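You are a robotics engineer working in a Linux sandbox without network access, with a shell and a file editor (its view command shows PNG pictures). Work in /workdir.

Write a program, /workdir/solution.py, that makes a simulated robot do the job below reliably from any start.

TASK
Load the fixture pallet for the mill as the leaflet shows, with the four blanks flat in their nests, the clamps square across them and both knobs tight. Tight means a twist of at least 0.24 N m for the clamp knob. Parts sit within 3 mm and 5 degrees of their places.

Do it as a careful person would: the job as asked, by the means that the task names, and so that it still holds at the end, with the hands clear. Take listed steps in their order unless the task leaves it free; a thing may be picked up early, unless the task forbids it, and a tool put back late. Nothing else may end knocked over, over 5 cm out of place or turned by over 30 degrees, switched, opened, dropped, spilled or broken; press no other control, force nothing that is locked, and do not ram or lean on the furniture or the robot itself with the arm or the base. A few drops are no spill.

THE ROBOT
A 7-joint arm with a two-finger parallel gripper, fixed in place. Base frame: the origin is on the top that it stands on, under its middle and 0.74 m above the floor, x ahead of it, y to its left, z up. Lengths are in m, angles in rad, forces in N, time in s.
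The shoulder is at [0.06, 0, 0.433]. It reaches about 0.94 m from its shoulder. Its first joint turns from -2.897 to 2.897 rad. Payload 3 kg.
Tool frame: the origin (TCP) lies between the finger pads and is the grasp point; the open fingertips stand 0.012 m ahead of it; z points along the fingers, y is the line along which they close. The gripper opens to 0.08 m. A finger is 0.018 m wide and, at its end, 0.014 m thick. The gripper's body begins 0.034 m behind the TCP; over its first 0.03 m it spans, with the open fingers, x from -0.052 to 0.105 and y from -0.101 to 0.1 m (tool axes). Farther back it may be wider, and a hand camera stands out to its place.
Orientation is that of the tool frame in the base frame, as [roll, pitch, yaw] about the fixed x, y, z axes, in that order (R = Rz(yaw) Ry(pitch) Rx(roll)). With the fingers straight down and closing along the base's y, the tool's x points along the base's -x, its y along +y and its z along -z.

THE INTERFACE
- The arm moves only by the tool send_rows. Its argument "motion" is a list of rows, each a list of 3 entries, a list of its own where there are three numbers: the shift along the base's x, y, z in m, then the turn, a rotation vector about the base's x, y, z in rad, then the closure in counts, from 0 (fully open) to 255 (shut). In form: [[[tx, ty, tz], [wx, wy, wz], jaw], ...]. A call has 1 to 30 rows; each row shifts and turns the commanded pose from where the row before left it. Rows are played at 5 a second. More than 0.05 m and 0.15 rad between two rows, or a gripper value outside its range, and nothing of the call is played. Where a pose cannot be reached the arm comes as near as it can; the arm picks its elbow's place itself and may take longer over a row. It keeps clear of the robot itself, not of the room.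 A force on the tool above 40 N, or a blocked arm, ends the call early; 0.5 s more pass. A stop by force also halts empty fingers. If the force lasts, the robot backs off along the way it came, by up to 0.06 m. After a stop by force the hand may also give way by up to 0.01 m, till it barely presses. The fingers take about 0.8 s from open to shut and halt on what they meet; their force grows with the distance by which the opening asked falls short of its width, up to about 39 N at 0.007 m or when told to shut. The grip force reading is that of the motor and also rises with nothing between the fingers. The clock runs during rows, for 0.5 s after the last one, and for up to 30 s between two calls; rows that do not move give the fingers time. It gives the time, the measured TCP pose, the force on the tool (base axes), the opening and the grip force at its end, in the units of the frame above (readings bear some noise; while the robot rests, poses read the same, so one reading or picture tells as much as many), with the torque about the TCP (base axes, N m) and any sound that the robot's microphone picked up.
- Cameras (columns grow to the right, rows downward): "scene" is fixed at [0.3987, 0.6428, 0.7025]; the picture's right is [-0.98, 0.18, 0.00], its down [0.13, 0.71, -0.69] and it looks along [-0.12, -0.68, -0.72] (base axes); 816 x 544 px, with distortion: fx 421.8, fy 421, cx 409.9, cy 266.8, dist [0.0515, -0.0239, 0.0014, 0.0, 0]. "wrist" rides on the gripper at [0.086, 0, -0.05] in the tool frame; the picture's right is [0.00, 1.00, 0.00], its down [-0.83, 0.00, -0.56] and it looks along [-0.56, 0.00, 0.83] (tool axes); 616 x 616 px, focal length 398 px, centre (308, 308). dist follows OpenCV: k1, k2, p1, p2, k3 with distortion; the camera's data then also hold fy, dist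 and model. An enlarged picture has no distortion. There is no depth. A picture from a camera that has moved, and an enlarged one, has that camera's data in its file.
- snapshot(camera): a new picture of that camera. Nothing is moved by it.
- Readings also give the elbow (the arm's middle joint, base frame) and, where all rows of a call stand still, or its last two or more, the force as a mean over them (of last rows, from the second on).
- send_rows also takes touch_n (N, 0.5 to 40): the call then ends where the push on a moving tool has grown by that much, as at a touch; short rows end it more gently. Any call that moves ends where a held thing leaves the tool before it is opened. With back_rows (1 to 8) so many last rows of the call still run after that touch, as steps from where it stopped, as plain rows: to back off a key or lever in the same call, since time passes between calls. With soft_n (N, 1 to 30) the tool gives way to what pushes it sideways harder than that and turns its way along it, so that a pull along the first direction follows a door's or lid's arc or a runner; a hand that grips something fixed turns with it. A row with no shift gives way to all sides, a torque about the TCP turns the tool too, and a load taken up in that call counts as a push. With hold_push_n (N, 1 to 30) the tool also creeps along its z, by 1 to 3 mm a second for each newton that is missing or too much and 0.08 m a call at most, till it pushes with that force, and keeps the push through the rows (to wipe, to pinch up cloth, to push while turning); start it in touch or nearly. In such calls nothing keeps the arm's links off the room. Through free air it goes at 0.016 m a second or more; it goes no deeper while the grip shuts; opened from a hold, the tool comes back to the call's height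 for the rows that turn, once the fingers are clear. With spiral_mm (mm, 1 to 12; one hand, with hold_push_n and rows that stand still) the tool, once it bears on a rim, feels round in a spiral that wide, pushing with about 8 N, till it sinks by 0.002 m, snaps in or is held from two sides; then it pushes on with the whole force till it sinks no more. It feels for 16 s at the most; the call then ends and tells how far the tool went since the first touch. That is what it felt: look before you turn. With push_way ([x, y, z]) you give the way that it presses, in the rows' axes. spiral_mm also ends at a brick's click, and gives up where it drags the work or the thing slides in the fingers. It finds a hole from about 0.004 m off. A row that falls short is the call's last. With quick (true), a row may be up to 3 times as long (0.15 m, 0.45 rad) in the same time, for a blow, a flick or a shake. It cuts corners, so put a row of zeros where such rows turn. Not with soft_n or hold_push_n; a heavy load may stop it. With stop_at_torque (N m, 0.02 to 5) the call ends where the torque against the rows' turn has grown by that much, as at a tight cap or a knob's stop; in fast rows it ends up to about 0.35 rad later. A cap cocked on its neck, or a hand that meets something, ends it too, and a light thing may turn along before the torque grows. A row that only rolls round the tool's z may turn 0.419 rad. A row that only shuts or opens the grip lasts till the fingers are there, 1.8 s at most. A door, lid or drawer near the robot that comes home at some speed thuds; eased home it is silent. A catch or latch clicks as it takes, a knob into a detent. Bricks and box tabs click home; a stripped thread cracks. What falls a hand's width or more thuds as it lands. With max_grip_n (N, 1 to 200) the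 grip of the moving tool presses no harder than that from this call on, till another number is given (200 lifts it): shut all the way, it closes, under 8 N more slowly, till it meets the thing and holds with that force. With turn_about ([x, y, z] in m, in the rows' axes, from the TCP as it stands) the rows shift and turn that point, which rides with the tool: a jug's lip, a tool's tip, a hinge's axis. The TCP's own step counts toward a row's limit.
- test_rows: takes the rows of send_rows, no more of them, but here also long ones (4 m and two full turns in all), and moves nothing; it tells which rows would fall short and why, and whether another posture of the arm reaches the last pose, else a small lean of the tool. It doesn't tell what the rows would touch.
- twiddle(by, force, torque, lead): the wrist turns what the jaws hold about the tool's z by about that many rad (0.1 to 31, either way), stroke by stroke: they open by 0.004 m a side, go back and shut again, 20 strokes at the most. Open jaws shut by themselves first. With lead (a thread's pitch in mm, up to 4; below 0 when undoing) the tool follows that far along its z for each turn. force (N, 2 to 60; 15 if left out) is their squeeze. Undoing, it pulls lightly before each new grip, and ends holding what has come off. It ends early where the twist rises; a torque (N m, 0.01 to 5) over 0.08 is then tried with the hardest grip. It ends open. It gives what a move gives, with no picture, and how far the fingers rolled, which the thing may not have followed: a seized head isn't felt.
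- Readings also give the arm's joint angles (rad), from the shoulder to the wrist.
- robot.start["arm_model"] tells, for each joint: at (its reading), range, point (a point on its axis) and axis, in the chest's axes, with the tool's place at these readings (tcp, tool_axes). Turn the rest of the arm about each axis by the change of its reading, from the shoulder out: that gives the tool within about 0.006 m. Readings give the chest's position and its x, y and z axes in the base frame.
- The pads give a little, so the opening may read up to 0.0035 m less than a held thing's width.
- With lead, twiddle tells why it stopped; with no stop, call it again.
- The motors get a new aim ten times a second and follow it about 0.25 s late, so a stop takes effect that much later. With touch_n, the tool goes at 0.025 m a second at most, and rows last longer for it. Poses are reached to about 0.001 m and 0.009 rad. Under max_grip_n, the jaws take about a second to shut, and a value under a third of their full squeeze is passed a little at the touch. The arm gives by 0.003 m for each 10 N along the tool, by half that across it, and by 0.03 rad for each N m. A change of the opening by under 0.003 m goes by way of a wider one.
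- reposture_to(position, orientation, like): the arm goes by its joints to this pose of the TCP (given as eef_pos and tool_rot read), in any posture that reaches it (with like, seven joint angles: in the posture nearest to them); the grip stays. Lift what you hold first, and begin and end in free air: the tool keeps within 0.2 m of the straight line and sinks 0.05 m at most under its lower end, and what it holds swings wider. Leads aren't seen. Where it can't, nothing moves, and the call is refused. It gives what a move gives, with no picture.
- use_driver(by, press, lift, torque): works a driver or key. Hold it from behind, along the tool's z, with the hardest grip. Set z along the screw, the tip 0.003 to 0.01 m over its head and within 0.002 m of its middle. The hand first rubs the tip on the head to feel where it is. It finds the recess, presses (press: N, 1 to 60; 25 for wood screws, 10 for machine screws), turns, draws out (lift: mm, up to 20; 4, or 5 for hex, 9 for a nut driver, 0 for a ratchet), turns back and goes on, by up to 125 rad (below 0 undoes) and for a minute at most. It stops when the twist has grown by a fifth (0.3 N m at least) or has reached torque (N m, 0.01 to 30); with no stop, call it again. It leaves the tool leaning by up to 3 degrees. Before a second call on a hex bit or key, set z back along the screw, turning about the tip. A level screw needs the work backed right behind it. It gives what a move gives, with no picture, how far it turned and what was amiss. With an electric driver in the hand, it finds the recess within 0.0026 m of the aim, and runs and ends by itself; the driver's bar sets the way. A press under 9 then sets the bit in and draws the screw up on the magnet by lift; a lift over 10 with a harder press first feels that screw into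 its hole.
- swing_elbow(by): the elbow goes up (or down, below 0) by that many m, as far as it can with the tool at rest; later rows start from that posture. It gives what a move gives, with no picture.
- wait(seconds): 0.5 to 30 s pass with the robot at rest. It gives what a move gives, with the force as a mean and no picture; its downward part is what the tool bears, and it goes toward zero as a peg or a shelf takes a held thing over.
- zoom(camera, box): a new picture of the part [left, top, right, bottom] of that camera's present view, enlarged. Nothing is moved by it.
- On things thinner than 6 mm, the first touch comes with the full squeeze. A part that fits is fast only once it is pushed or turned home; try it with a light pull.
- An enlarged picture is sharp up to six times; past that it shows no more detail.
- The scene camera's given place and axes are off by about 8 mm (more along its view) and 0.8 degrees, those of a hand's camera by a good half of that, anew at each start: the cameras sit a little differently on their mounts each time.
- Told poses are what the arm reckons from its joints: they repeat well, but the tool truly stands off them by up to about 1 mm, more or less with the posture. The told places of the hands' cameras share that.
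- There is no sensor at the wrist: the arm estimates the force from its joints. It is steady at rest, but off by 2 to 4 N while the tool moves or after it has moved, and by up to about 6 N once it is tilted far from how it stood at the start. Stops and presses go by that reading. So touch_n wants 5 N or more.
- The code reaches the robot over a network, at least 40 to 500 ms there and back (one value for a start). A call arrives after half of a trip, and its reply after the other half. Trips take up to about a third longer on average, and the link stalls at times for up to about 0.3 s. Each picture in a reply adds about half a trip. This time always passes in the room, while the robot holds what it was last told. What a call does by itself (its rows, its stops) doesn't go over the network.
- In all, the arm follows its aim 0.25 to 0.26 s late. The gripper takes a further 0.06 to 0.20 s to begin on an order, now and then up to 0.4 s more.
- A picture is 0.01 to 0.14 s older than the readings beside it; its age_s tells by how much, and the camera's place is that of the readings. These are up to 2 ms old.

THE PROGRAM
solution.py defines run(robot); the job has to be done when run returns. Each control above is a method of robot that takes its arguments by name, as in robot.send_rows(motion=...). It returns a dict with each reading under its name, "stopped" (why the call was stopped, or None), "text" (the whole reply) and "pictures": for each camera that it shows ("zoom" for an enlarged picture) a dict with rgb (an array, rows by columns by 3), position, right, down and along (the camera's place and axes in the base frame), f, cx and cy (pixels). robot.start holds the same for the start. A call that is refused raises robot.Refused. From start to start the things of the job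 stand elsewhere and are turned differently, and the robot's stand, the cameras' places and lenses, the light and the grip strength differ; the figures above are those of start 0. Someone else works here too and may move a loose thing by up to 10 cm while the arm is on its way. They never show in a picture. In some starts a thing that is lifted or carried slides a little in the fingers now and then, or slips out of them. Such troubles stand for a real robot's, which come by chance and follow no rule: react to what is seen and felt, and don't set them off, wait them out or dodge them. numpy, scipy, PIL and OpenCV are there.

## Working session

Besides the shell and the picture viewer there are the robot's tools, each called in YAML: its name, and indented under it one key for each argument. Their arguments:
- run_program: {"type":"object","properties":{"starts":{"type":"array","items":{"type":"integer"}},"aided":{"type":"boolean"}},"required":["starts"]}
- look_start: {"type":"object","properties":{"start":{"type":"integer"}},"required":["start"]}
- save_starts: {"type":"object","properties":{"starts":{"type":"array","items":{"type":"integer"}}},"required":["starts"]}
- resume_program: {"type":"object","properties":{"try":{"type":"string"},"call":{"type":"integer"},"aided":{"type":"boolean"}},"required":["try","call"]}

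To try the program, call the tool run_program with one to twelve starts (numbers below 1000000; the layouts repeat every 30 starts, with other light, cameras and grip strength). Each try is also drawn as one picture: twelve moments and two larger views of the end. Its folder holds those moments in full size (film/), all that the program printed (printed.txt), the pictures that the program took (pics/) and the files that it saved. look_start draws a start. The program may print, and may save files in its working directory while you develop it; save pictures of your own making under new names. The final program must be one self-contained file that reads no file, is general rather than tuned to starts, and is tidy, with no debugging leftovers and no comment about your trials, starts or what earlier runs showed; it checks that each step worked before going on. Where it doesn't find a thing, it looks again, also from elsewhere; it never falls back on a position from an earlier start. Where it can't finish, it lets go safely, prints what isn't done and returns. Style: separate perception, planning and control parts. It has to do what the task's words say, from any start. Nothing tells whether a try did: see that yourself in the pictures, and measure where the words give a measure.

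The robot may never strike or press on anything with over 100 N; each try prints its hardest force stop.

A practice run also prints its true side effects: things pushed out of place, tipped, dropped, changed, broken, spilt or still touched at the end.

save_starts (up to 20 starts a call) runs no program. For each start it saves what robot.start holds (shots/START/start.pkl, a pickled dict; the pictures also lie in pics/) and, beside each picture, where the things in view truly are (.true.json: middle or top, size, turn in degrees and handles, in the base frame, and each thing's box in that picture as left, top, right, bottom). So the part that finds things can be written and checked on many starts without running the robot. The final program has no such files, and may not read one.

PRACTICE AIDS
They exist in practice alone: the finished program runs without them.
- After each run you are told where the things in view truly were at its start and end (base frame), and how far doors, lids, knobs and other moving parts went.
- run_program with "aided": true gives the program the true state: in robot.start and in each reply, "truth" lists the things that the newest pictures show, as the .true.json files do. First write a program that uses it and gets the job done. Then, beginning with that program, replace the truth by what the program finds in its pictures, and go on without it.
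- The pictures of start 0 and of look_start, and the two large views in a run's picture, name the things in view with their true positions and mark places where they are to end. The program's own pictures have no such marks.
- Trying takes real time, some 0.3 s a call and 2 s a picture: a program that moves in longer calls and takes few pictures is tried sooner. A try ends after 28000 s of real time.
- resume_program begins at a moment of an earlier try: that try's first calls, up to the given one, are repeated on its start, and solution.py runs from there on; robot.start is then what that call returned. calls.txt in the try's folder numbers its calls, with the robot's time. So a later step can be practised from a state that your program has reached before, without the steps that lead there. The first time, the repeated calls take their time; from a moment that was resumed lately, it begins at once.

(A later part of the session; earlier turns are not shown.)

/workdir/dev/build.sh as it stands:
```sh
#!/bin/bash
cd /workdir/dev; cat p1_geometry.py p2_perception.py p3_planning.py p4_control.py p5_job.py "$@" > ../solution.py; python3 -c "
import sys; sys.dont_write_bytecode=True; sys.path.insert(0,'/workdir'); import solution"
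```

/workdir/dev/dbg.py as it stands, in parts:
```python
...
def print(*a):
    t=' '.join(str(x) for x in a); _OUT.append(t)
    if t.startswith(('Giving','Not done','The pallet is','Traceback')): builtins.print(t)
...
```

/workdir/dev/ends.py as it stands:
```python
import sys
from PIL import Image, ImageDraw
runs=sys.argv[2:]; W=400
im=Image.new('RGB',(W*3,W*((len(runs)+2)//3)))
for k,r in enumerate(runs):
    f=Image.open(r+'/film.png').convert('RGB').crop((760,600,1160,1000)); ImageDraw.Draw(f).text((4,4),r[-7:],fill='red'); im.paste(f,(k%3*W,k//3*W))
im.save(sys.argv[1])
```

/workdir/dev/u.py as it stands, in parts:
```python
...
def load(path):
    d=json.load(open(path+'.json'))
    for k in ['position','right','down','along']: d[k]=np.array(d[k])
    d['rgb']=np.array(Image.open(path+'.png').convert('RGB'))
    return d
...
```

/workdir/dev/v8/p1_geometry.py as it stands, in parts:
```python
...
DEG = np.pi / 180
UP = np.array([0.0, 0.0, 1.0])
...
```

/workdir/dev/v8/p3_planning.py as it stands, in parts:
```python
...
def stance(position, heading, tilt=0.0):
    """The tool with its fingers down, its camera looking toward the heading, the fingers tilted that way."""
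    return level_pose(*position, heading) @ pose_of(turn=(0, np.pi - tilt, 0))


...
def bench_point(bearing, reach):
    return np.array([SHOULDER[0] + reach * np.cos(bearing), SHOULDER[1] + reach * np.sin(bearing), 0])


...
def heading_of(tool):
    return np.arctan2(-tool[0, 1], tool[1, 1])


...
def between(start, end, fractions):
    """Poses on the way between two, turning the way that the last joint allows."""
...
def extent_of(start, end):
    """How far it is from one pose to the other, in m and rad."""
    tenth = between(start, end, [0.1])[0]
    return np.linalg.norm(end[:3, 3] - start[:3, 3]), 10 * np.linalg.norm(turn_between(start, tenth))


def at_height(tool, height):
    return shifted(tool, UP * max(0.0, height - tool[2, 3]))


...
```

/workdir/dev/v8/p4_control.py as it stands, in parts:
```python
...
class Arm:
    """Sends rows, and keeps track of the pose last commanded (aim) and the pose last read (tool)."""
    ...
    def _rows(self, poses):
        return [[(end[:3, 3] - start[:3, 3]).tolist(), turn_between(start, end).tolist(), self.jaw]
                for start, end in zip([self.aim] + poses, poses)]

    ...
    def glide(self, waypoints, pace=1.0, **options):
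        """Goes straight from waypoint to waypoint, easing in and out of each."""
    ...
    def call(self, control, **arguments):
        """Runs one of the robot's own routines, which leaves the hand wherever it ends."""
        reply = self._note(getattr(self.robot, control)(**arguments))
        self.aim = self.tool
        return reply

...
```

View /tmp/e.png

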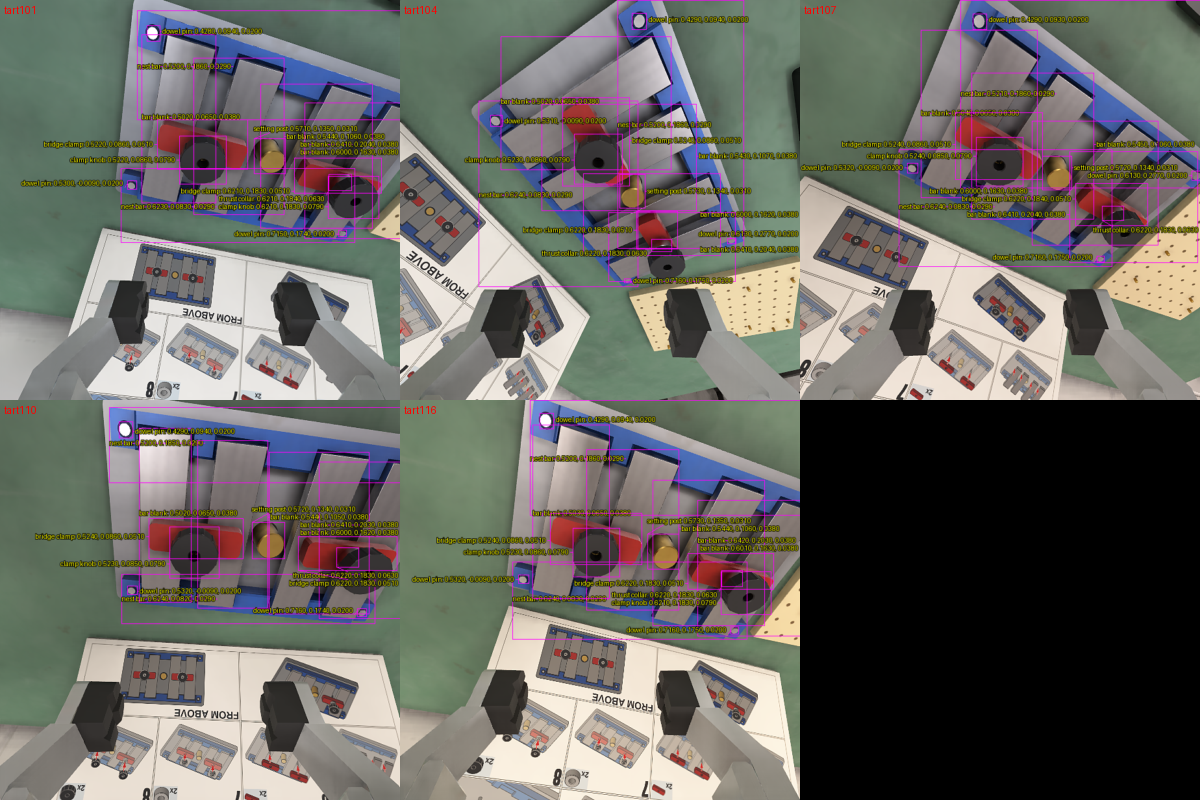

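run_program:
  starts: [113,119,122,125,128]

```text
start 113: the program ran to its end; ended at 1108 s after 448 calls; force stops 0; side effects: none; picture: runs/053_start113/film.png
truly, at the start (base frame, m): nest bar middle [0.445, -0.023, 0.009], turned -46.0 degrees; nest bar middle [0.419, -0.096, 0.009], turned 136.0 degrees; bar blank middle [0.703, 0.494, 0.018], turned -157.0 degrees; bar blank middle [0.727, 0.435, 0.018], turned -157.0 degrees; bar blank middle [0.752, 0.376, 0.018], turned -157.0 degrees; bar blank middle [0.777, 0.317, 0.018], turned -157.0 degrees; dowel pin middle [0.515, 0.386, 0.019], turned -112.0 degrees; dowel pin middle [0.5, 0.349, 0.019], turned -112.0 degrees; dowel pin middle [0.484, 0.312, 0.019], turned -112.0 degrees; dowel pin middle [0.469, 0.275, 0.019], turned -112.0 degrees; setting post middle [0.409, 0.243, 0.019], turned -152.0 degrees; bridge clamp middle [0.269, 0.085, 0.007], turned -135.0 degrees; thrust collar middle [0.425, 0.177, 0.005], turned -129.0 degrees; bridge clamp middle [0.226, -0.05, 0.007], turned -138.0 degrees; thrust collar middle [0.322, 0.135, 0.005], turned -167.0 degrees; clamp knob middle [0.279, -0.094, 0.011], turned -156.0 degrees
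truly, at the end (base frame, m): nest bar middle [0.521, 0.186, 0.029], turned 45.0 degrees; nest bar middle [0.624, 0.082, 0.029], turned -135.0 degrees; bar blank middle [0.642, 0.204, 0.038], turned 135.0 degrees; bar blank middle [0.6, 0.162, 0.038], turned 135.0 degrees; bar blank middle [0.544, 0.107, 0.038], turned 135.0 degrees; bar blank middle [0.502, 0.065, 0.038], turned 135.0 degrees; dowel pin middle [0.716, 0.174, 0.02], turned -149.0 degrees; dowel pin middle [0.614, 0.277, 0.02], turned -121.0 degrees; dowel pin middle [0.429, 0.094, 0.02], turned -137.0 degrees; dowel pin middle [0.531, -0.009, 0.02], turned -166.0 degrees; setting post middle [0.573, 0.134, 0.031], turned -168.0 degrees; bridge clamp middle [0.622, 0.183, 0.051], turned -135.0 degrees; thrust collar middle [0.524, 0.086, 0.063], turned -101.0 degrees; bridge clamp middle [0.524, 0.085, 0.051], turned -135.0 degrees; thrust collar middle [0.622, 0.183, 0.063], turned 178.0 degrees; clamp knob middle [0.523, 0.085, 0.079], turned -101.0 degrees
Setback: the setting post is not where it was.
The pallet is loaded and both knobs are tight.

start 119: the program ran to its end; ended at 1426 s after 635 calls; force stops 0; side effects: none; picture: runs/053_start119/film.png
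truly, at the start (base frame, m): nest bar middle [0.304, -0.239, 0.009], turned -94.0 degrees; nest bar middle [0.214, -0.431, 0.009], turned 88.0 degrees; bar blank middle [0.785, -0.179, 0.018], turned 177.0 degrees; bar blank middle [0.782, -0.242, 0.018], turned 177.0 degrees; bar blank middle [0.778, -0.306, 0.018], turned 177.0 degrees; bar blank middle [0.775, -0.37, 0.018], turned 177.0 degrees; dowel pin middle [0.636, -0.144, 0.019], turned -171.0 degrees; dowel pin middle [0.597, -0.151, 0.019], turned -171.0 degrees; dowel pin middle [0.557, -0.157, 0.019], turned -171.0 degrees; dowel pin middle [0.518, -0.163, 0.019], turned -171.0 degrees; setting post middle [0.449, -0.121, 0.019], turned 179.0 degrees; bridge clamp middle [0.201, -0.104, 0.007], turned 160.0 degrees; thrust collar middle [0.463, -0.186, 0.005], turned 174.0 degrees; bridge clamp middle [0.127, -0.179, 0.007], turned -156.0 degrees; thrust collar middle [0.355, -0.18, 0.005], turned 170.0 degrees; clamp knob middle [0.14, -0.328, 0.011], turned 162.0 degrees
truly, at the end (base frame, m): nest bar middle [0.5, -0.237, 0.029], turned 0.0 degrees; nest bar middle [0.5, -0.382, 0.029], turned -180.0 degrees; bar blank middle [0.402, -0.309, 0.038], turned 90.0 degrees; bar blank middle [0.46, -0.309, 0.038], turned 90.0 degrees; bar blank middle [0.539, -0.31, 0.038], turned 90.0 degrees; bar blank middle [0.598, -0.311, 0.038], turned 90.0 degrees; dowel pin middle [0.37, -0.382, 0.02], turned 135.0 degrees; dowel pin middle [0.63, -0.382, 0.02], turned 149.0 degrees; dowel pin middle [0.37, -0.237, 0.02], turned 166.0 degrees; setting post middle [0.5, -0.31, 0.031], turned 164.0 degrees; bridge clamp middle [0.57, -0.31, 0.051], turned 180.0 degrees; thrust collar middle [0.431, -0.31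, 0.063], turned -141.0 degrees; bridge clamp middle [0.431, -0.31, 0.051], turned 0.0 degrees; thrust collar middle [0.57, -0.31, 0.063], turned -175.0 degrees; clamp knob middle [0.431, -0.31, 0.079], turned -160.0 degrees; clamp knob middle [0.569, -0.31, 0.079], turned -52.0 degrees
Setback: the blank is not in the fingers.
Setback: the clamp knob is not in the fingers.
Setback: the clamp knob is not in the fingers.
The pallet is loaded and both knobs are tight.

start 122: the program ran to its end; ended at 686 s after 999 calls; force stops 0; side effects: none; picture: runs/053_start122/film.png
truly, at the start (base frame, m): nest bar middle [0.284, -0.322, 0.009], turned -87.0 degrees; nest bar middle [0.227, -0.381, 0.009], turned 87.0 degrees; bar blank middle [0.787, -0.232, 0.018], turned 179.0 degrees; bar blank middle [0.786, -0.296, 0.018], turned 179.0 degrees; bar blank middle [0.784, -0.359, 0.018], turned 179.0 degrees; bar blank middle [0.783, -0.423, 0.018], turned 179.0 degrees; dowel pin middle [0.632, -0.168, 0.019], turned 142.0 degrees; dowel pin middle [0.6, -0.143, 0.019], turned 142.0 degrees; dowel pin middle [0.569, -0.119, 0.019], turned 142.0 degrees; dowel pin middle [0.537, -0.094, 0.019], turned 142.0 degrees; setting post middle [0.479, -0.179, 0.019], turned 164.0 degrees; bridge clamp middle [0.273, -0.11, 0.007], turned 177.0 degrees; thrust collar middle [0.449, -0.125, 0.005], turned -168.0 degrees; bridge clamp middle [0.123, -0.244, 0.007], turned -161.0 degrees; thrust collar middle [0.387, -0.125, 0.005], turned 161.0 degrees; clamp knob middle [0.148, -0.435, 0.011], turned -178.0 degrees
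truly, at the end (base frame, m): nest bar middle [0.5, -0.237, 0.029], turned 0.0 degrees; nest bar middle [0.5, -0.383, 0.029], turned -180.0 degrees; bar blank middle [0.54, -0.309, 0.038], turned 90.0 degrees; bar blank middle [0.598, -0.31, 0.038], turned 90.0 degrees; bridge clamp middle [0.569, -0.31, 0.051], turned -180.0 degrees; bridge clamp middle [0.035, -0.433, 0.007], turned 90.0 degrees; clamp knob middle [0.148, -0.435, 0.011], turned -178.0 degrees
Setback: the nest bar is not where it was.
Setback: the arm finds no way.
Setback: the arm finds no way.
Setback: the arm finds no way.
Setback: the arm finds no way.
Setback: the arm finds no way.
Setback: the arm finds no way.
Setback: the arm finds no way.
Setback: the arm finds no way.
Setback: the arm finds no way.
Setback: the arm finds no way.
Setback: the arm finds no way.
Setback: the arm finds no way.
Setback: the arm finds no way.
Setback: the arm finds no way.
Setback: the arm finds no way.
Setback: the arm finds no way.
Setback: the arm finds no way.
Setback: the arm finds no way.
Setback: the arm finds no way.
Setback: the arm finds no way.
Setback: the arm finds no way.
Setback: the arm finds no way.
Setback: the arm finds no way.
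Setback: the arm finds no way.
Setback: the arm finds no way.
Setback: the arm finds no way.
Setback: the arm finds no way.
Setback: the arm finds no way.
Setback: the arm finds no way.
Giving up: the bridge clamp could not be fitted.
Not done: 1 x bridge clamp, 2 x thrust collar, 2 x clamp knob.

start 125: the program ran to its end; ended at 1204 s after 448 calls; force stops 0; side effects: none; picture: runs/053_start125/film.png
truly, at the start (base frame, m): nest bar middle [0.441, -0.022, 0.009], turned -51.0 degrees; nest bar middle [0.377, -0.04, 0.009], turned 135.0 degrees; bar blank middle [0.66, 0.467, 0.018], turned -133.0 degrees; bar blank middle [0.707, 0.424, 0.018], turned -133.0 degrees; bar blank middle [0.754, 0.381, 0.018], turned -133.0 degrees; bar blank middle [0.801, 0.337, 0.018], turned -133.0 degrees; dowel pin middle [0.482, 0.335, 0.019], turned -135.0 degrees; dowel pin middle [0.454, 0.306, 0.019], turned -135.0 degrees; dowel pin middle [0.425, 0.278, 0.019], turned -135.0 degrees; dowel pin middle [0.397, 0.25, 0.019], turned -135.0 degrees; setting post middle [0.493, 0.256, 0.019], turned -131.0 degrees; bridge clamp middle [0.223, -0.047, 0.007], turned -145.0 degrees; thrust collar middle [0.418, 0.172, 0.005], turned -154.0 degrees; bridge clamp middle [0.25, -0.105, 0.007], turned -124.0 degrees; thrust collar middle [0.343, 0.218, 0.005], turned -168.0 degrees; clamp knob middle [0.354, -0.098, 0.011], turned -138.0 degrees
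truly, at the end (base frame, m): nest bar middle [0.521, 0.186, 0.029], turned 45.0 degrees; nest bar middle [0.623, 0.083, 0.029], turned -135.0 degrees; bar blank middle [0.502, 0.066, 0.038], turned 135.0 degrees; bar blank middle [0.544, 0.106, 0.038], turned 135.0 degrees; bar blank middle [0.6, 0.162, 0.038], turned 135.0 degrees; bar blank middle [0.641, 0.204, 0.038], turned 135.0 degrees; dowel pin middle [0.613, 0.277, 0.02], turned -147.0 degrees; dowel pin middle [0.429, 0.094, 0.02], turned -168.0 degrees; dowel pin middle [0.531, -0.009, 0.02], turned 167.0 degrees; dowel pin middle [0.716, 0.175, 0.02], turned -148.0 degrees; setting post middle [0.573, 0.135, 0.031], turned -146.0 degrees; bridge clamp middle [0.524, 0.086, 0.051], turned -135.0 degrees; thrust collar middle [0.523, 0.085, 0.063], turned -124.0 degrees; bridge clamp middle [0.622, 0.183, 0.051], turned -135.0 degrees; thrust collar middle [0.622, 0.183, 0.063], turned 177.0 degrees; clamp knob middle [0.523, 0.086, 0.079], turned -82.0 degrees
The pallet is loaded and both knobs are tight.

start 128: the program ran to its end; ended at 1177 s after 464 calls; force stops 0; side effects: none; picture: runs/053_start128/film.png
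truly, at the start (base frame, m): nest bar middle [0.38, 0.031, 0.009], turned -49.0 degrees; nest bar middle [0.428, -0.092, 0.009], turned 135.0 degrees; bar blank middle [0.659, 0.478, 0.018], turned -131.0 degrees; bar blank middle [0.707, 0.436, 0.018], turned -131.0 degrees; bar blank middle [0.756, 0.395, 0.018], turned -131.0 degrees; bar blank middle [0.804, 0.353, 0.018], turned -131.0 degrees; dowel pin middle [0.476, 0.341, 0.019], turned -129.0 degrees; dowel pin middle [0.451, 0.31, 0.019], turned -129.0 degrees; dowel pin middle [0.426, 0.279, 0.019], turned -129.0 degrees; dowel pin middle [0.401, 0.248, 0.019], turned -129.0 degrees; setting post middle [0.44, 0.215, 0.019], turned -161.0 degrees; bridge clamp middle [0.269, 0.028, 0.007], turned -130.0 degrees; thrust collar middle [0.38, 0.202, 0.005], turned -133.0 degrees; bridge clamp middle [0.283, -0.062, 0.007], turned -124.0 degrees; thrust collar middle [0.407, 0.164, 0.005], turned -152.0 degrees; clamp knob middle [0.354, -0.099, 0.011], turned -144.0 degrees
truly, at the end (base frame, m): nest bar middle [0.521, 0.186, 0.029], turned 45.0 degrees; nest bar middle [0.624, 0.083, 0.029], turned -135.0 degrees; bar blank middle [0.503, 0.065, 0.038], turned 135.0 degrees; bar blank middle [0.544, 0.106, 0.038], turned 135.0 degrees; bar blank middle [0.601, 0.163, 0.038], turned 135.0 degrees; bar blank middle [0.642, 0.204, 0.038], turned 135.0 degrees; dowel pin middle [0.532, -0.009, 0.02], turned 165.0 degrees; dowel pin middle [0.716, 0.175, 0.02], turned -149.0 degrees; dowel pin middle [0.429, 0.094, 0.02], turned -150.0 degrees; setting post middle [0.573, 0.135, 0.031], turned -176.0 degrees; bridge clamp middle [0.524, 0.086, 0.051], turned -135.0 degrees; thrust collar middle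 [0.525, 0.086, 0.063], turned -164.0 degrees; bridge clamp middle [0.622, 0.183, 0.051], turned -135.0 degrees; thrust collar middle [0.622, 0.183, 0.063], turned -126.0 degrees; clamp knob middle [0.524, 0.085, 0.079], turned -83.0 degrees; clamp knob middle [0.621, 0.183, 0.079], turned -97.0 degrees
Setback: the bridge clamp is not in the fingers.
The pallet is loaded and both knobs are tight.
```

```bash
cd /workdir; python3 dev/ends.py /tmp/e.png runs/053_*; awk '{print $1,$2,$4}' runs/053_start122/calls.txt | sed -n 255,400p | awk '{if($3==p){n++}else{if(p!="")printf "%s-%s(x%d,t%s) ",f,p,n,t; p=$3;n=1;f=$1}; t=$2} END{print f,p,n}'; echo; ls runs/053_start122/pics | tail -24 | tr '\n' ' '
```

```text
255-snapshot(x1,t479.8) 256-test_rows(x2,t480.1) 258-send_rows(x1,t485.3) 259-snapshot(x1,t485.4) 260-send_rows(x3,t490.9) 263-snapshot(x1,t490.9) 264-send_rows(x1,t492.6) 265-test_rows(x1,t493.1) 266-send_rows(x1,t498.4) 267-snapshot(x1,t498.5) 268-send_rows(x5,t511.9) 273-snapshot(x1,t512.0) 274-test_rows(x1,t513.0) 275-send_rows(x1,t517.4) 276-snapshot(x1,t517.4) 277-test_rows(x2,t517.7) 279-send_rows(x1,t522.5) 280-snapshot(x1,t522.5) 281-send_rows(x3,t527.8) 284-snapshot(x1,t527.9) 285-send_rows(x1,t530.4) 286-test_rows(x2,t531.4) 288-send_rows(x4,t545.0) 292-test_rows(x2,t545.1) 294-send_rows(x1,t547.8) 295-snapshot(x1,t547.9) 296-send_rows(x6,t556.1) 302-snapshot(x1,t556.2) 303-send_rows(x1,t557.9) 304-test_rows(x10,t559.0) 314-send_rows(x1,t561.2) 315-swing_elbow(x1,t562.1) 316-test_rows(x20,t563.7) 336-send_rows(x1,t564.7) 337-swing_elbow(x1,t565.6) 338-test_rows(x20,t567.1) 358-send_rows(x1,t568.1) 359-swing_elbow(x1,t569.0) 360-test_rows(x20,t570.5) 380-send_rows(x1,t571.7) 381-swing_elbow(x1,t572.6) 382 test_rows 19

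279_wrist.json 279_wrist.png 283_wrist.json 283_wrist.png 289_wrist.json 289_wrist.png 293_wrist.json 293_wrist.png 297_wrist.json 297_wrist.png 302_wrist.json 302_wrist.png 308_wrist.json 308_wrist.png 311_wrist.json 311_wrist.png 315_wrist.json 315_wrist.png 320_wrist.json 320_wrist.png 331_wrist.json 331_wrist.png 339_wrist.json 339_wrist.png 
```

View /workdir/runs/053_start122/film.png

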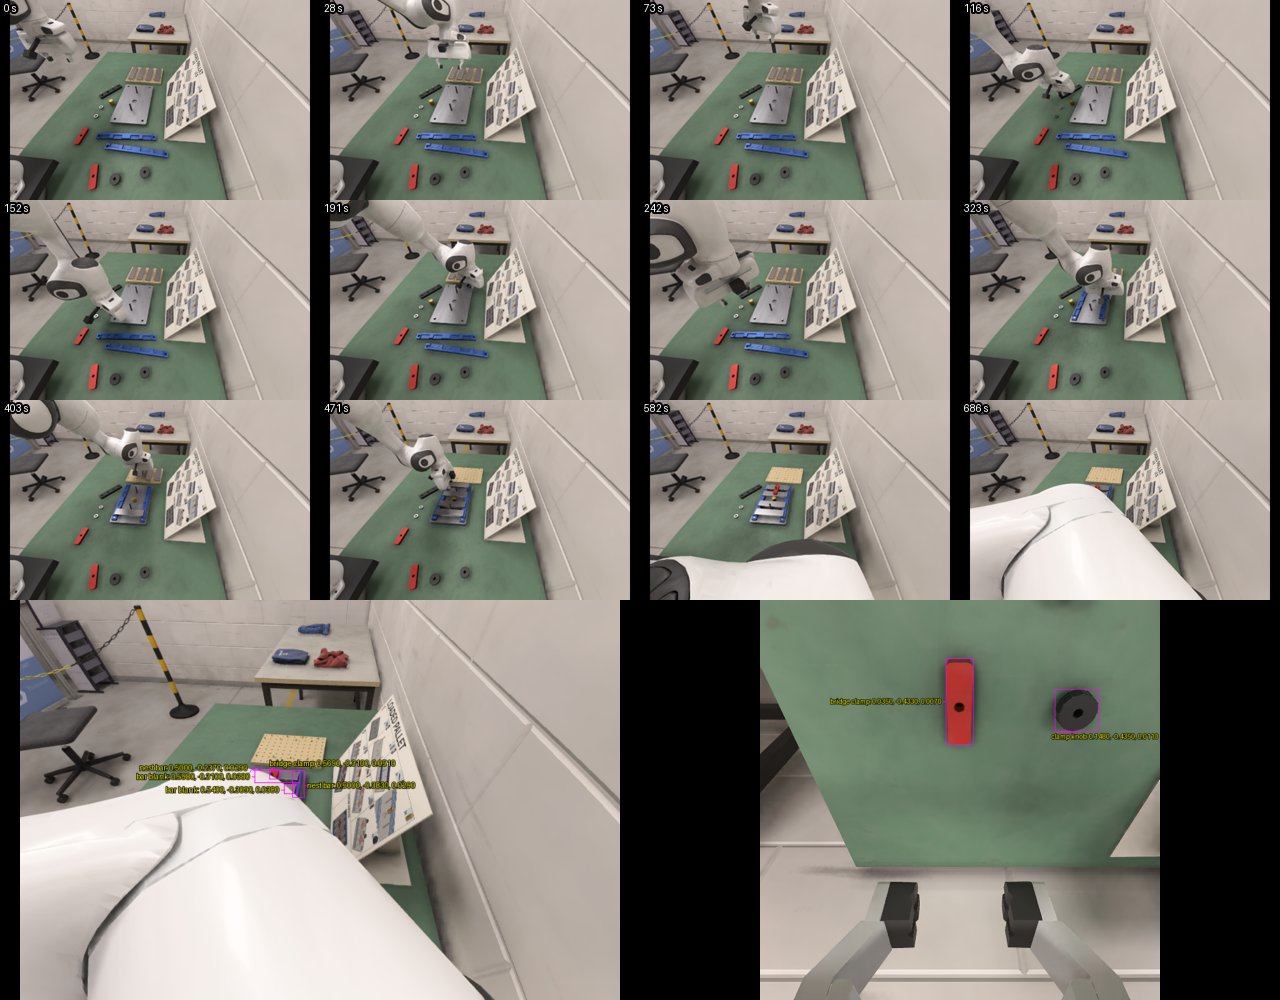

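View /tmp/e.png

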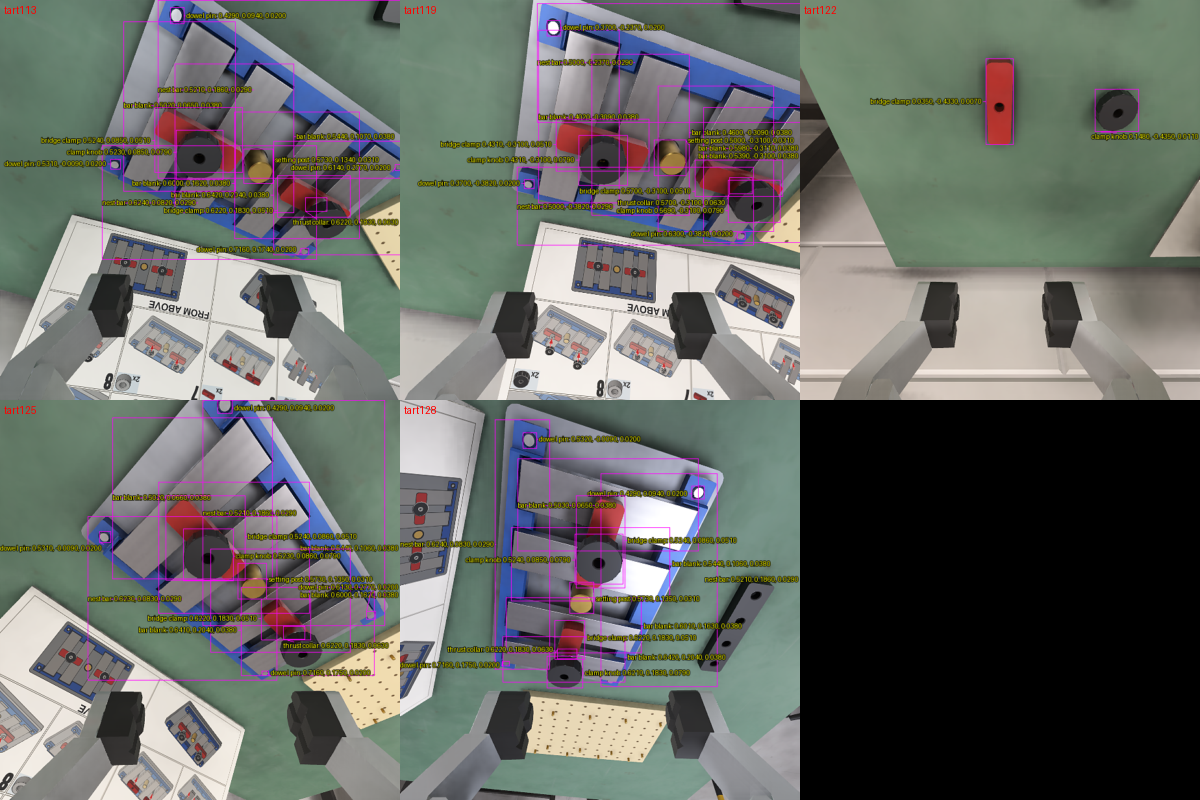

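```bash
cd /workdir/dev; cat > /tmp/diag.py <<'E'

def run(robot):
    np.set_printoptions(precision=3,suppress=True,linewidth=200)
    arm=Arm(robot); arm.jaw=255
    print('tool',arm.tool[:3,3],heading_of(arm.tool)/DEG,'q',arm.joints,'elbow',robot.start['elbow'],'w',arm.opening)
    def test(tag,ways):
        poses=[p for s,e in zip([arm.aim]+ways,ways) for p in between(s,e,np.linspace(0,1,int(extent_of(s,e)[1]/1.0)+2)[1:])]
        try: print(tag,len(poses),robot.test_rows(motion=arm._rows(poses)).get('would fall short'))
        except robot.Refused as e: print(tag,'refused',e)
    here=arm.tool
    for h in (0,180):
        goal=stance((0.431,-0.31,0.11),h*DEG)
        test('seat %d'%h,[at_height(here,0.11),goal])
    for b in (-80,-65,-50,-35):
        test('bearing %d'%b,[at_height(here,0.25),stance(bench_point(b*DEG,0.43)+0.25*UP,b*DEG)])
    arm.glide([at_height(arm.aim,0.25)],0.4); print('q',arm.joints)
    for b,r,z,like in ((-35,0.4,0.3,True),(-35,0.4,0.3,False),(-65,0.42,0.3,True),(-90,0.42,0.3,True),(-90,0.42,0.4,True),(-90,0.5,0.45,True)):
        pose=stance(bench_point(b*DEG,r)+z*UP,b*DEG); kw=dict(like=[b*DEG,0,0,2.4,0,0.7,0]) if like else {}
        try:
            d=arm.call('reposture_to',position=pose[:3,3].tolist(),orientation=Rotation.from_matrix(pose[:3,:3]).as_euler('xyz').tolist(),**kw)
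            print('reposture',b,r,z,like,'ok',arm.joints,d['elbow'])
            test('seat',[stance((0.431,-0.31,0.11),0)])
        except robot.Refused as e: print('reposture',b,r,z,like,'refused',e)
E
./build.sh /tmp/diag.py
```

```text
(no output)
```

resume_program:
  try: "053_start122"
  call: 303
  aided: true

```text
start 122: the program ran to its end; ended at 561 s after 13 calls; force stops 0; side effects: bridge clamp is still touched; picture: runs/054_start122/film.png
truly, at the start (base frame, m): nest bar middle [0.284, -0.322, 0.009], turned -87.0 degrees; nest bar middle [0.227, -0.381, 0.009], turned 87.0 degrees; bar blank middle [0.787, -0.232, 0.018], turned 179.0 degrees; bar blank middle [0.786, -0.296, 0.018], turned 179.0 degrees; bar blank middle [0.784, -0.359, 0.018], turned 179.0 degrees; bar blank middle [0.783, -0.423, 0.018], turned 179.0 degrees; dowel pin middle [0.632, -0.168, 0.019], turned 142.0 degrees; dowel pin middle [0.6, -0.143, 0.019], turned 142.0 degrees; dowel pin middle [0.569, -0.119, 0.019], turned 142.0 degrees; dowel pin middle [0.537, -0.094, 0.019], turned 142.0 degrees; setting post middle [0.479, -0.179, 0.019], turned 164.0 degrees; bridge clamp middle [0.273, -0.11, 0.007], turned 177.0 degrees; thrust collar middle [0.449, -0.125, 0.005], turned -168.0 degrees; bridge clamp middle [0.123, -0.244, 0.007], turned -161.0 degrees; thrust collar middle [0.387, -0.125, 0.005], turned 161.0 degrees; clamp knob middle [0.148, -0.435, 0.011], turned -178.0 degrees
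truly, at the end (base frame, m): nest bar middle [0.5, -0.237, 0.029], turned 0.0 degrees; nest bar middle [0.5, -0.383, 0.029], turned -180.0 degrees; bar blank middle [0.402, -0.31, 0.038], turned 90.0 degrees; bar blank middle [0.46, -0.31, 0.038], turned 90.0 degrees; bar blank middle [0.54, -0.309, 0.038], turned 90.0 degrees; bar blank middle [0.598, -0.31, 0.038], turned 90.0 degrees; dowel pin middle [0.37, -0.383, 0.02], turned 91.0 degrees; setting post middle [0.5, -0.31, 0.031], turned 164.0 degrees; bridge clamp middle [0.569, -0.31, 0.051], turned -180.0 degrees; thrust collar middle [0.449, -0.125, 0.005], turned -168.0 degrees; bridge clamp middle [0.033, -0.45, 0.13], turned 90.0 degrees; thrust collar middle [0.387, -0.125, 0.005], turned 161.0 degrees; clamp knob middle [0.148, -0.435, 0.011], turned -178.0 degrees; clamp knob middle [0.119, -0.329, 0.011], turned -155.0 degrees
tool [ 0.034 -0.452  0.037] -89.98837706337937 q [ 1.223 -0.963 -2.7    1.855  2.337 -0.508 -2.489] elbow [-0.0099, -0.2961, 0.5521] w 0.0238
seat 0 3 row 3 (row 3: joint 3, 6 at its end (1 is at the shoulder); short by 0.029 m and 0.105 rad; another posture of the arm reaches the last pose)
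seat 180 6 row 3, 4, 5, 6 (row 3: joint 6, 7 at its end (1 is at the shoulder); short by 0.018 m and 0.209 rad; another posture of the arm reaches the last pose)
bearing -80 2 row 1, 2 (row 1: joint 3, 6 at its end (1 is at the shoulder); short by 0.113 m and 0.0 rad; another posture of the arm reaches the last pose)
bearing -65 2 row 1, 2 (row 1: joint 3, 6 at its end (1 is at the shoulder); short by 0.113 m and 0.0 rad; another posture of the arm reaches the last pose)
bearing -50 2 row 1, 2 (row 1: joint 3, 6 at its end (1 is at the shoulder); short by 0.113 m and 0.0 rad; another posture of the arm reaches the last pose)
bearing -35 2 row 1, 2 (row 1: joint 3, 6 at its end (1 is at the shoulder); short by 0.113 m and 0.0 rad; another posture of the arm reaches the last pose)
q [ 1.304 -0.703 -2.854  1.908  2.808 -0.574 -2.906]
reposture -35 0.4 0.3 True refused it found no way there; nothing moved
reposture -35 0.4 0.3 False refused it found no way there; nothing moved
reposture -65 0.42 0.3 True refused it found no way there; nothing moved
reposture -90 0.42 0.3 True refused it found no way there; nothing moved
reposture -90 0.42 0.4 True refused it found no way there; nothing moved
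reposture -90 0.5 0.45 True refused it found no way there; nothing moved
```

```bash
cd /workdir; ls shots | head -3; python3 - <<'E'
import pickle,glob,numpy as np
np.set_printoptions(precision=3,suppress=True,linewidth=200)
d=pickle.load(open(sorted(glob.glob('shots/*/start.pkl'))[0],'rb'))
print(d.keys()); print(d['arm_model']); print(d['chest position'],d['chest axes'],d['joint angles'],d['eef_pos'])
for f in sorted(glob.glob('runs/0[34]*/log.pkl'))[-40:]:
    L=pickle.load(open(f,'rb')); q=np.array([e['joint angles'] for e in L if 'joint angles' in e])
    print(f[5:-8],q.min(0),q.max(0),sum(e['tag']=='reposture_to' for e in L),sum(e['tag']=='swing_elbow' for e in L))
E
```

```text
0
1
10
dict_keys(['stopped', 'text', 't', 'eef_pos', 'tool_rot', 'ft_force', 'moment', 'grip_width', 'finger_force', 'joint angles', 'elbow', 'chest position', 'chest axes', 'pictures', 'arm_model'])
{'at': [1.18892, -0.09303, 0.05253, 2.41972, 0.00698, 0.81507, 1.23691], 'range': [[-2.86234, 2.86234], [-1.72788, 1.72788], [-2.86234, 2.86234], [0.10472, 3.03687], [-2.86234, 2.86234], [-0.57596, 3.12414], [-3.64774, 2.07694]], 'point': [[0.06, 0.0, 0.0], [0.06, 0.0, 0.0], [0.0491, -0.0272, 0.3147], [0.0756, 0.0505, 0.3223], [0.1853, 0.3681, 0.1189], [0.1853, 0.3681, 0.1189], [0.2142, 0.4512, 0.0119]], 'axis': [[0.0, 0.0, 1.0], [-0.9279, 0.3727, 0.0], [-0.0346, -0.0862, 0.9957], [-0.9461, 0.3237, -0.0049], [0.2387, 0.6874, -0.686], [-0.9446, 0.3283, 0.0002], [-0.0002, -0.0001, -1.0]], 'slides': [False, False, False, False, False, False, False], 'tcp': [0.2142, 0.4512, -0.0881], 'tool_axes': [[-1.0, 0.0006, 0.0002], [0.0005, 1.0, -0.0001], [-0.0002, -0.0001, -1.0]]}
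[-0.0001, 0.0, 0.4331] [[1.0, -0.0002, 0.0], [0.0002, 1.0, 0.0], [0.0, 0.0, 1.0]] [1.189, -0.093, 0.052, 2.419, 0.007, 0.815, 1.237] [0.2143, 0.451, 0.3448]
039_start30 [-1.642 -0.29  -0.665  1.    -2.456 -0.511 -1.986] [0.979 1.459 1.658 2.965 0.902 1.84  2.072] 0 0
039_start32 [-1.58  -0.449 -1.655  0.703 -0.353 -0.569 -3.231] [1.246 1.506 0.588 2.965 2.046 1.869 1.92 ] 0 0
039_start36 [-0.979 -0.272 -1.042  1.112 -1.326 -0.489 -1.812] [1.379 1.335 0.571 2.971 1.63  1.785 1.948] 0 0
039_start37 [-1.014 -0.585 -0.752  1.127 -2.519 -0.539 -1.763] [0.785 1.255 0.478 2.936 0.915 1.787 1.986] 0 0
039_start38 [-0.417 -0.618 -2.023  0.934 -0.85  -0.332 -2.779] [2.297 1.356 0.59  3.033 2.325 1.782 1.943] 0 0
039_start39 [-1.03  -0.096 -0.668  0.988 -2.04  -0.468 -1.808] [0.941 1.375 0.529 2.923 1.136 1.784 1.995] 0 0
040_start30 [-0.621  0.45  -1.215  1.546 -0.492 -0.515 -0.344] [1.475 0.887 0.534 2.976 1.29  1.408 2.068] 0 0
041_start40 [-1.    -0.309 -1.351  1.012 -0.717 -0.574 -2.416] [1.897 1.368 0.688 2.974 2.271 1.784 1.948] 0 0
041_start41 [-0.656 -0.215 -1.342  1.044 -0.108 -0.419 -3.115] [1.424 1.323 0.374 2.911 2.272 1.785 1.934] 0 0
041_start42 [-0.562 -0.361 -0.998  1.094 -2.384 -0.351 -1.948] [1.016 1.293 0.469 2.95  1.187 1.785 1.977] 0 0
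041_start43 [-0.73  -0.302 -1.297  0.93  -0.267 -0.4   -2.852] [1.22  1.401 0.288 2.916 2.321 1.785 1.948] 1 0
041_start44 [-0.766 -0.279 -1.306  0.976 -0.321 -0.365 -2.829] [1.23  1.374 0.206 2.889 2.238 1.789 1.948] 1 0
041_start45 [-0.956 -0.173 -0.49   1.038 -1.864 -0.571 -1.693] [0.89  1.328 0.606 2.974 0.918 1.784 1.998] 0 0
042_start46 [-0.956 -0.361 -1.824  0.977 -1.127 -0.565 -2.693] [2.155 1.384 0.48  2.918 2.244 1.785 1.991] 0 0
042_start47 [-1.018 -0.44  -0.913  0.909 -1.887 -0.412 -1.902] [1.021 1.414 0.576 2.946 0.939 1.787 2.002] 0 0
042_start48 [-0.674 -0.438 -1.351  1.079 -0.304 -0.438 -2.889] [1.417 1.307 0.286 2.894 2.279 1.791 1.967] 1 0
042_start49 [-0.826 -0.3   -0.88   0.84  -1.237 -0.414 -1.89 ] [1.033 1.452 0.36  2.873 0.895 1.787 1.951] 0 0
042_start60 [-1.85  -0.314 -0.726  1.002 -2.358 -0.501 -1.848] [1.108 1.363 0.81  2.969 1.15  1.782 1.984] 0 0
042_start61 [-0.873 -0.422 -0.634  1.063 -0.717 -0.354 -1.808] [0.799 1.319 0.405 2.923 0.908 1.785 1.946] 0 0
043_start44 [-0.48   0.176 -0.494  1.553 -0.328 -0.361 -0.764] [0.775 0.808 0.211 2.887 0.913 1.388 1.941] 0 0
046_start63 [-1.941 -0.522 -1.223  0.976 -2.461 -0.353 -2.45 ] [1.117 1.372 0.86  3.028 1.309 1.785 1.44 ] 0 0
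046_start64 [-1.573 -0.497 -0.279  1.51  -1.281 -0.304 -2.068] [0.284 1.086 0.883 2.773 0.223 2.009 1.168] 0 0
047_start26 [-1.688 -1.114 -1.328  1.609 -0.215  0.007 -0.812] [1.215 0.524 1.606 2.702 0.677 2.264 0.209] 3 0
048_start26 [-2.808 -1.536 -1.22   1.58  -1.827 -0.068 -2.773] [0.337 0.668 2.361 3.033 2.046 1.841 1.583] 0 0
049_start63 [-1.29  -0.159 -0.913  1.695 -2.477 -0.213 -2.962] [1.117 1.077 0.424 2.943 1.436 1.555 1.051] 0 0
```

```bash
cd /workdir; cp runs/053_start128/solution.py solution.py; md5sum solution.py; ls dev; cat dev/build.sh; wc -l dev/p*.py; for f in dev/p*.py; do cmp $f dev/v8/$(basename $f); done; ls runs | tail -15
```

```text
7ab3d45465ffd79004a1bae4c5c5ec29  solution.py
base0.py
build.sh
calls.py
collect.py
dbg.py
dd.py
drop.py
ed.py
ends.py
fit0.py
ft.py
hull.py
leaf.py
mont.py
ov.py
p1_geometry.py
p2_perception.py
p3_planning.py
p4_control.py
p5_job.py
rect.py
resid.py
resume.sh
rs.py
sep.py
slides.py
stock.py
sum.sh
t1.py
t2.py
t3.py
t4.py
t5.py
t6.py
top.py
tu.py
twist.py
twist2.py
u.py
v1
v2
v3
v4
v5
v6
v7
v8
vw.py
x0.npy
x1.npy
#!/bin/bash
cd /workdir/dev; cat p1_geometry.py p2_perception.py p3_planning.py p4_control.py p5_job.py "$@" > ../solution.py; python3 -c "
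import sys; sys.dont_write_bytecode=True; sys.path.insert(0,'/workdir'); import solution"
   318 dev/p1_geometry.py
   625 dev/p2_perception.py
   524 dev/p3_planning.py
   402 dev/p4_control.py
   318 dev/p5_job.py
  2187 total
048_start26
049_start63
050_start63
051_start63
052_start101
052_start104
052_start107
052_start110
052_start116
053_start113
053_start119
053_start122
053_start125
053_start128
054_start122
```

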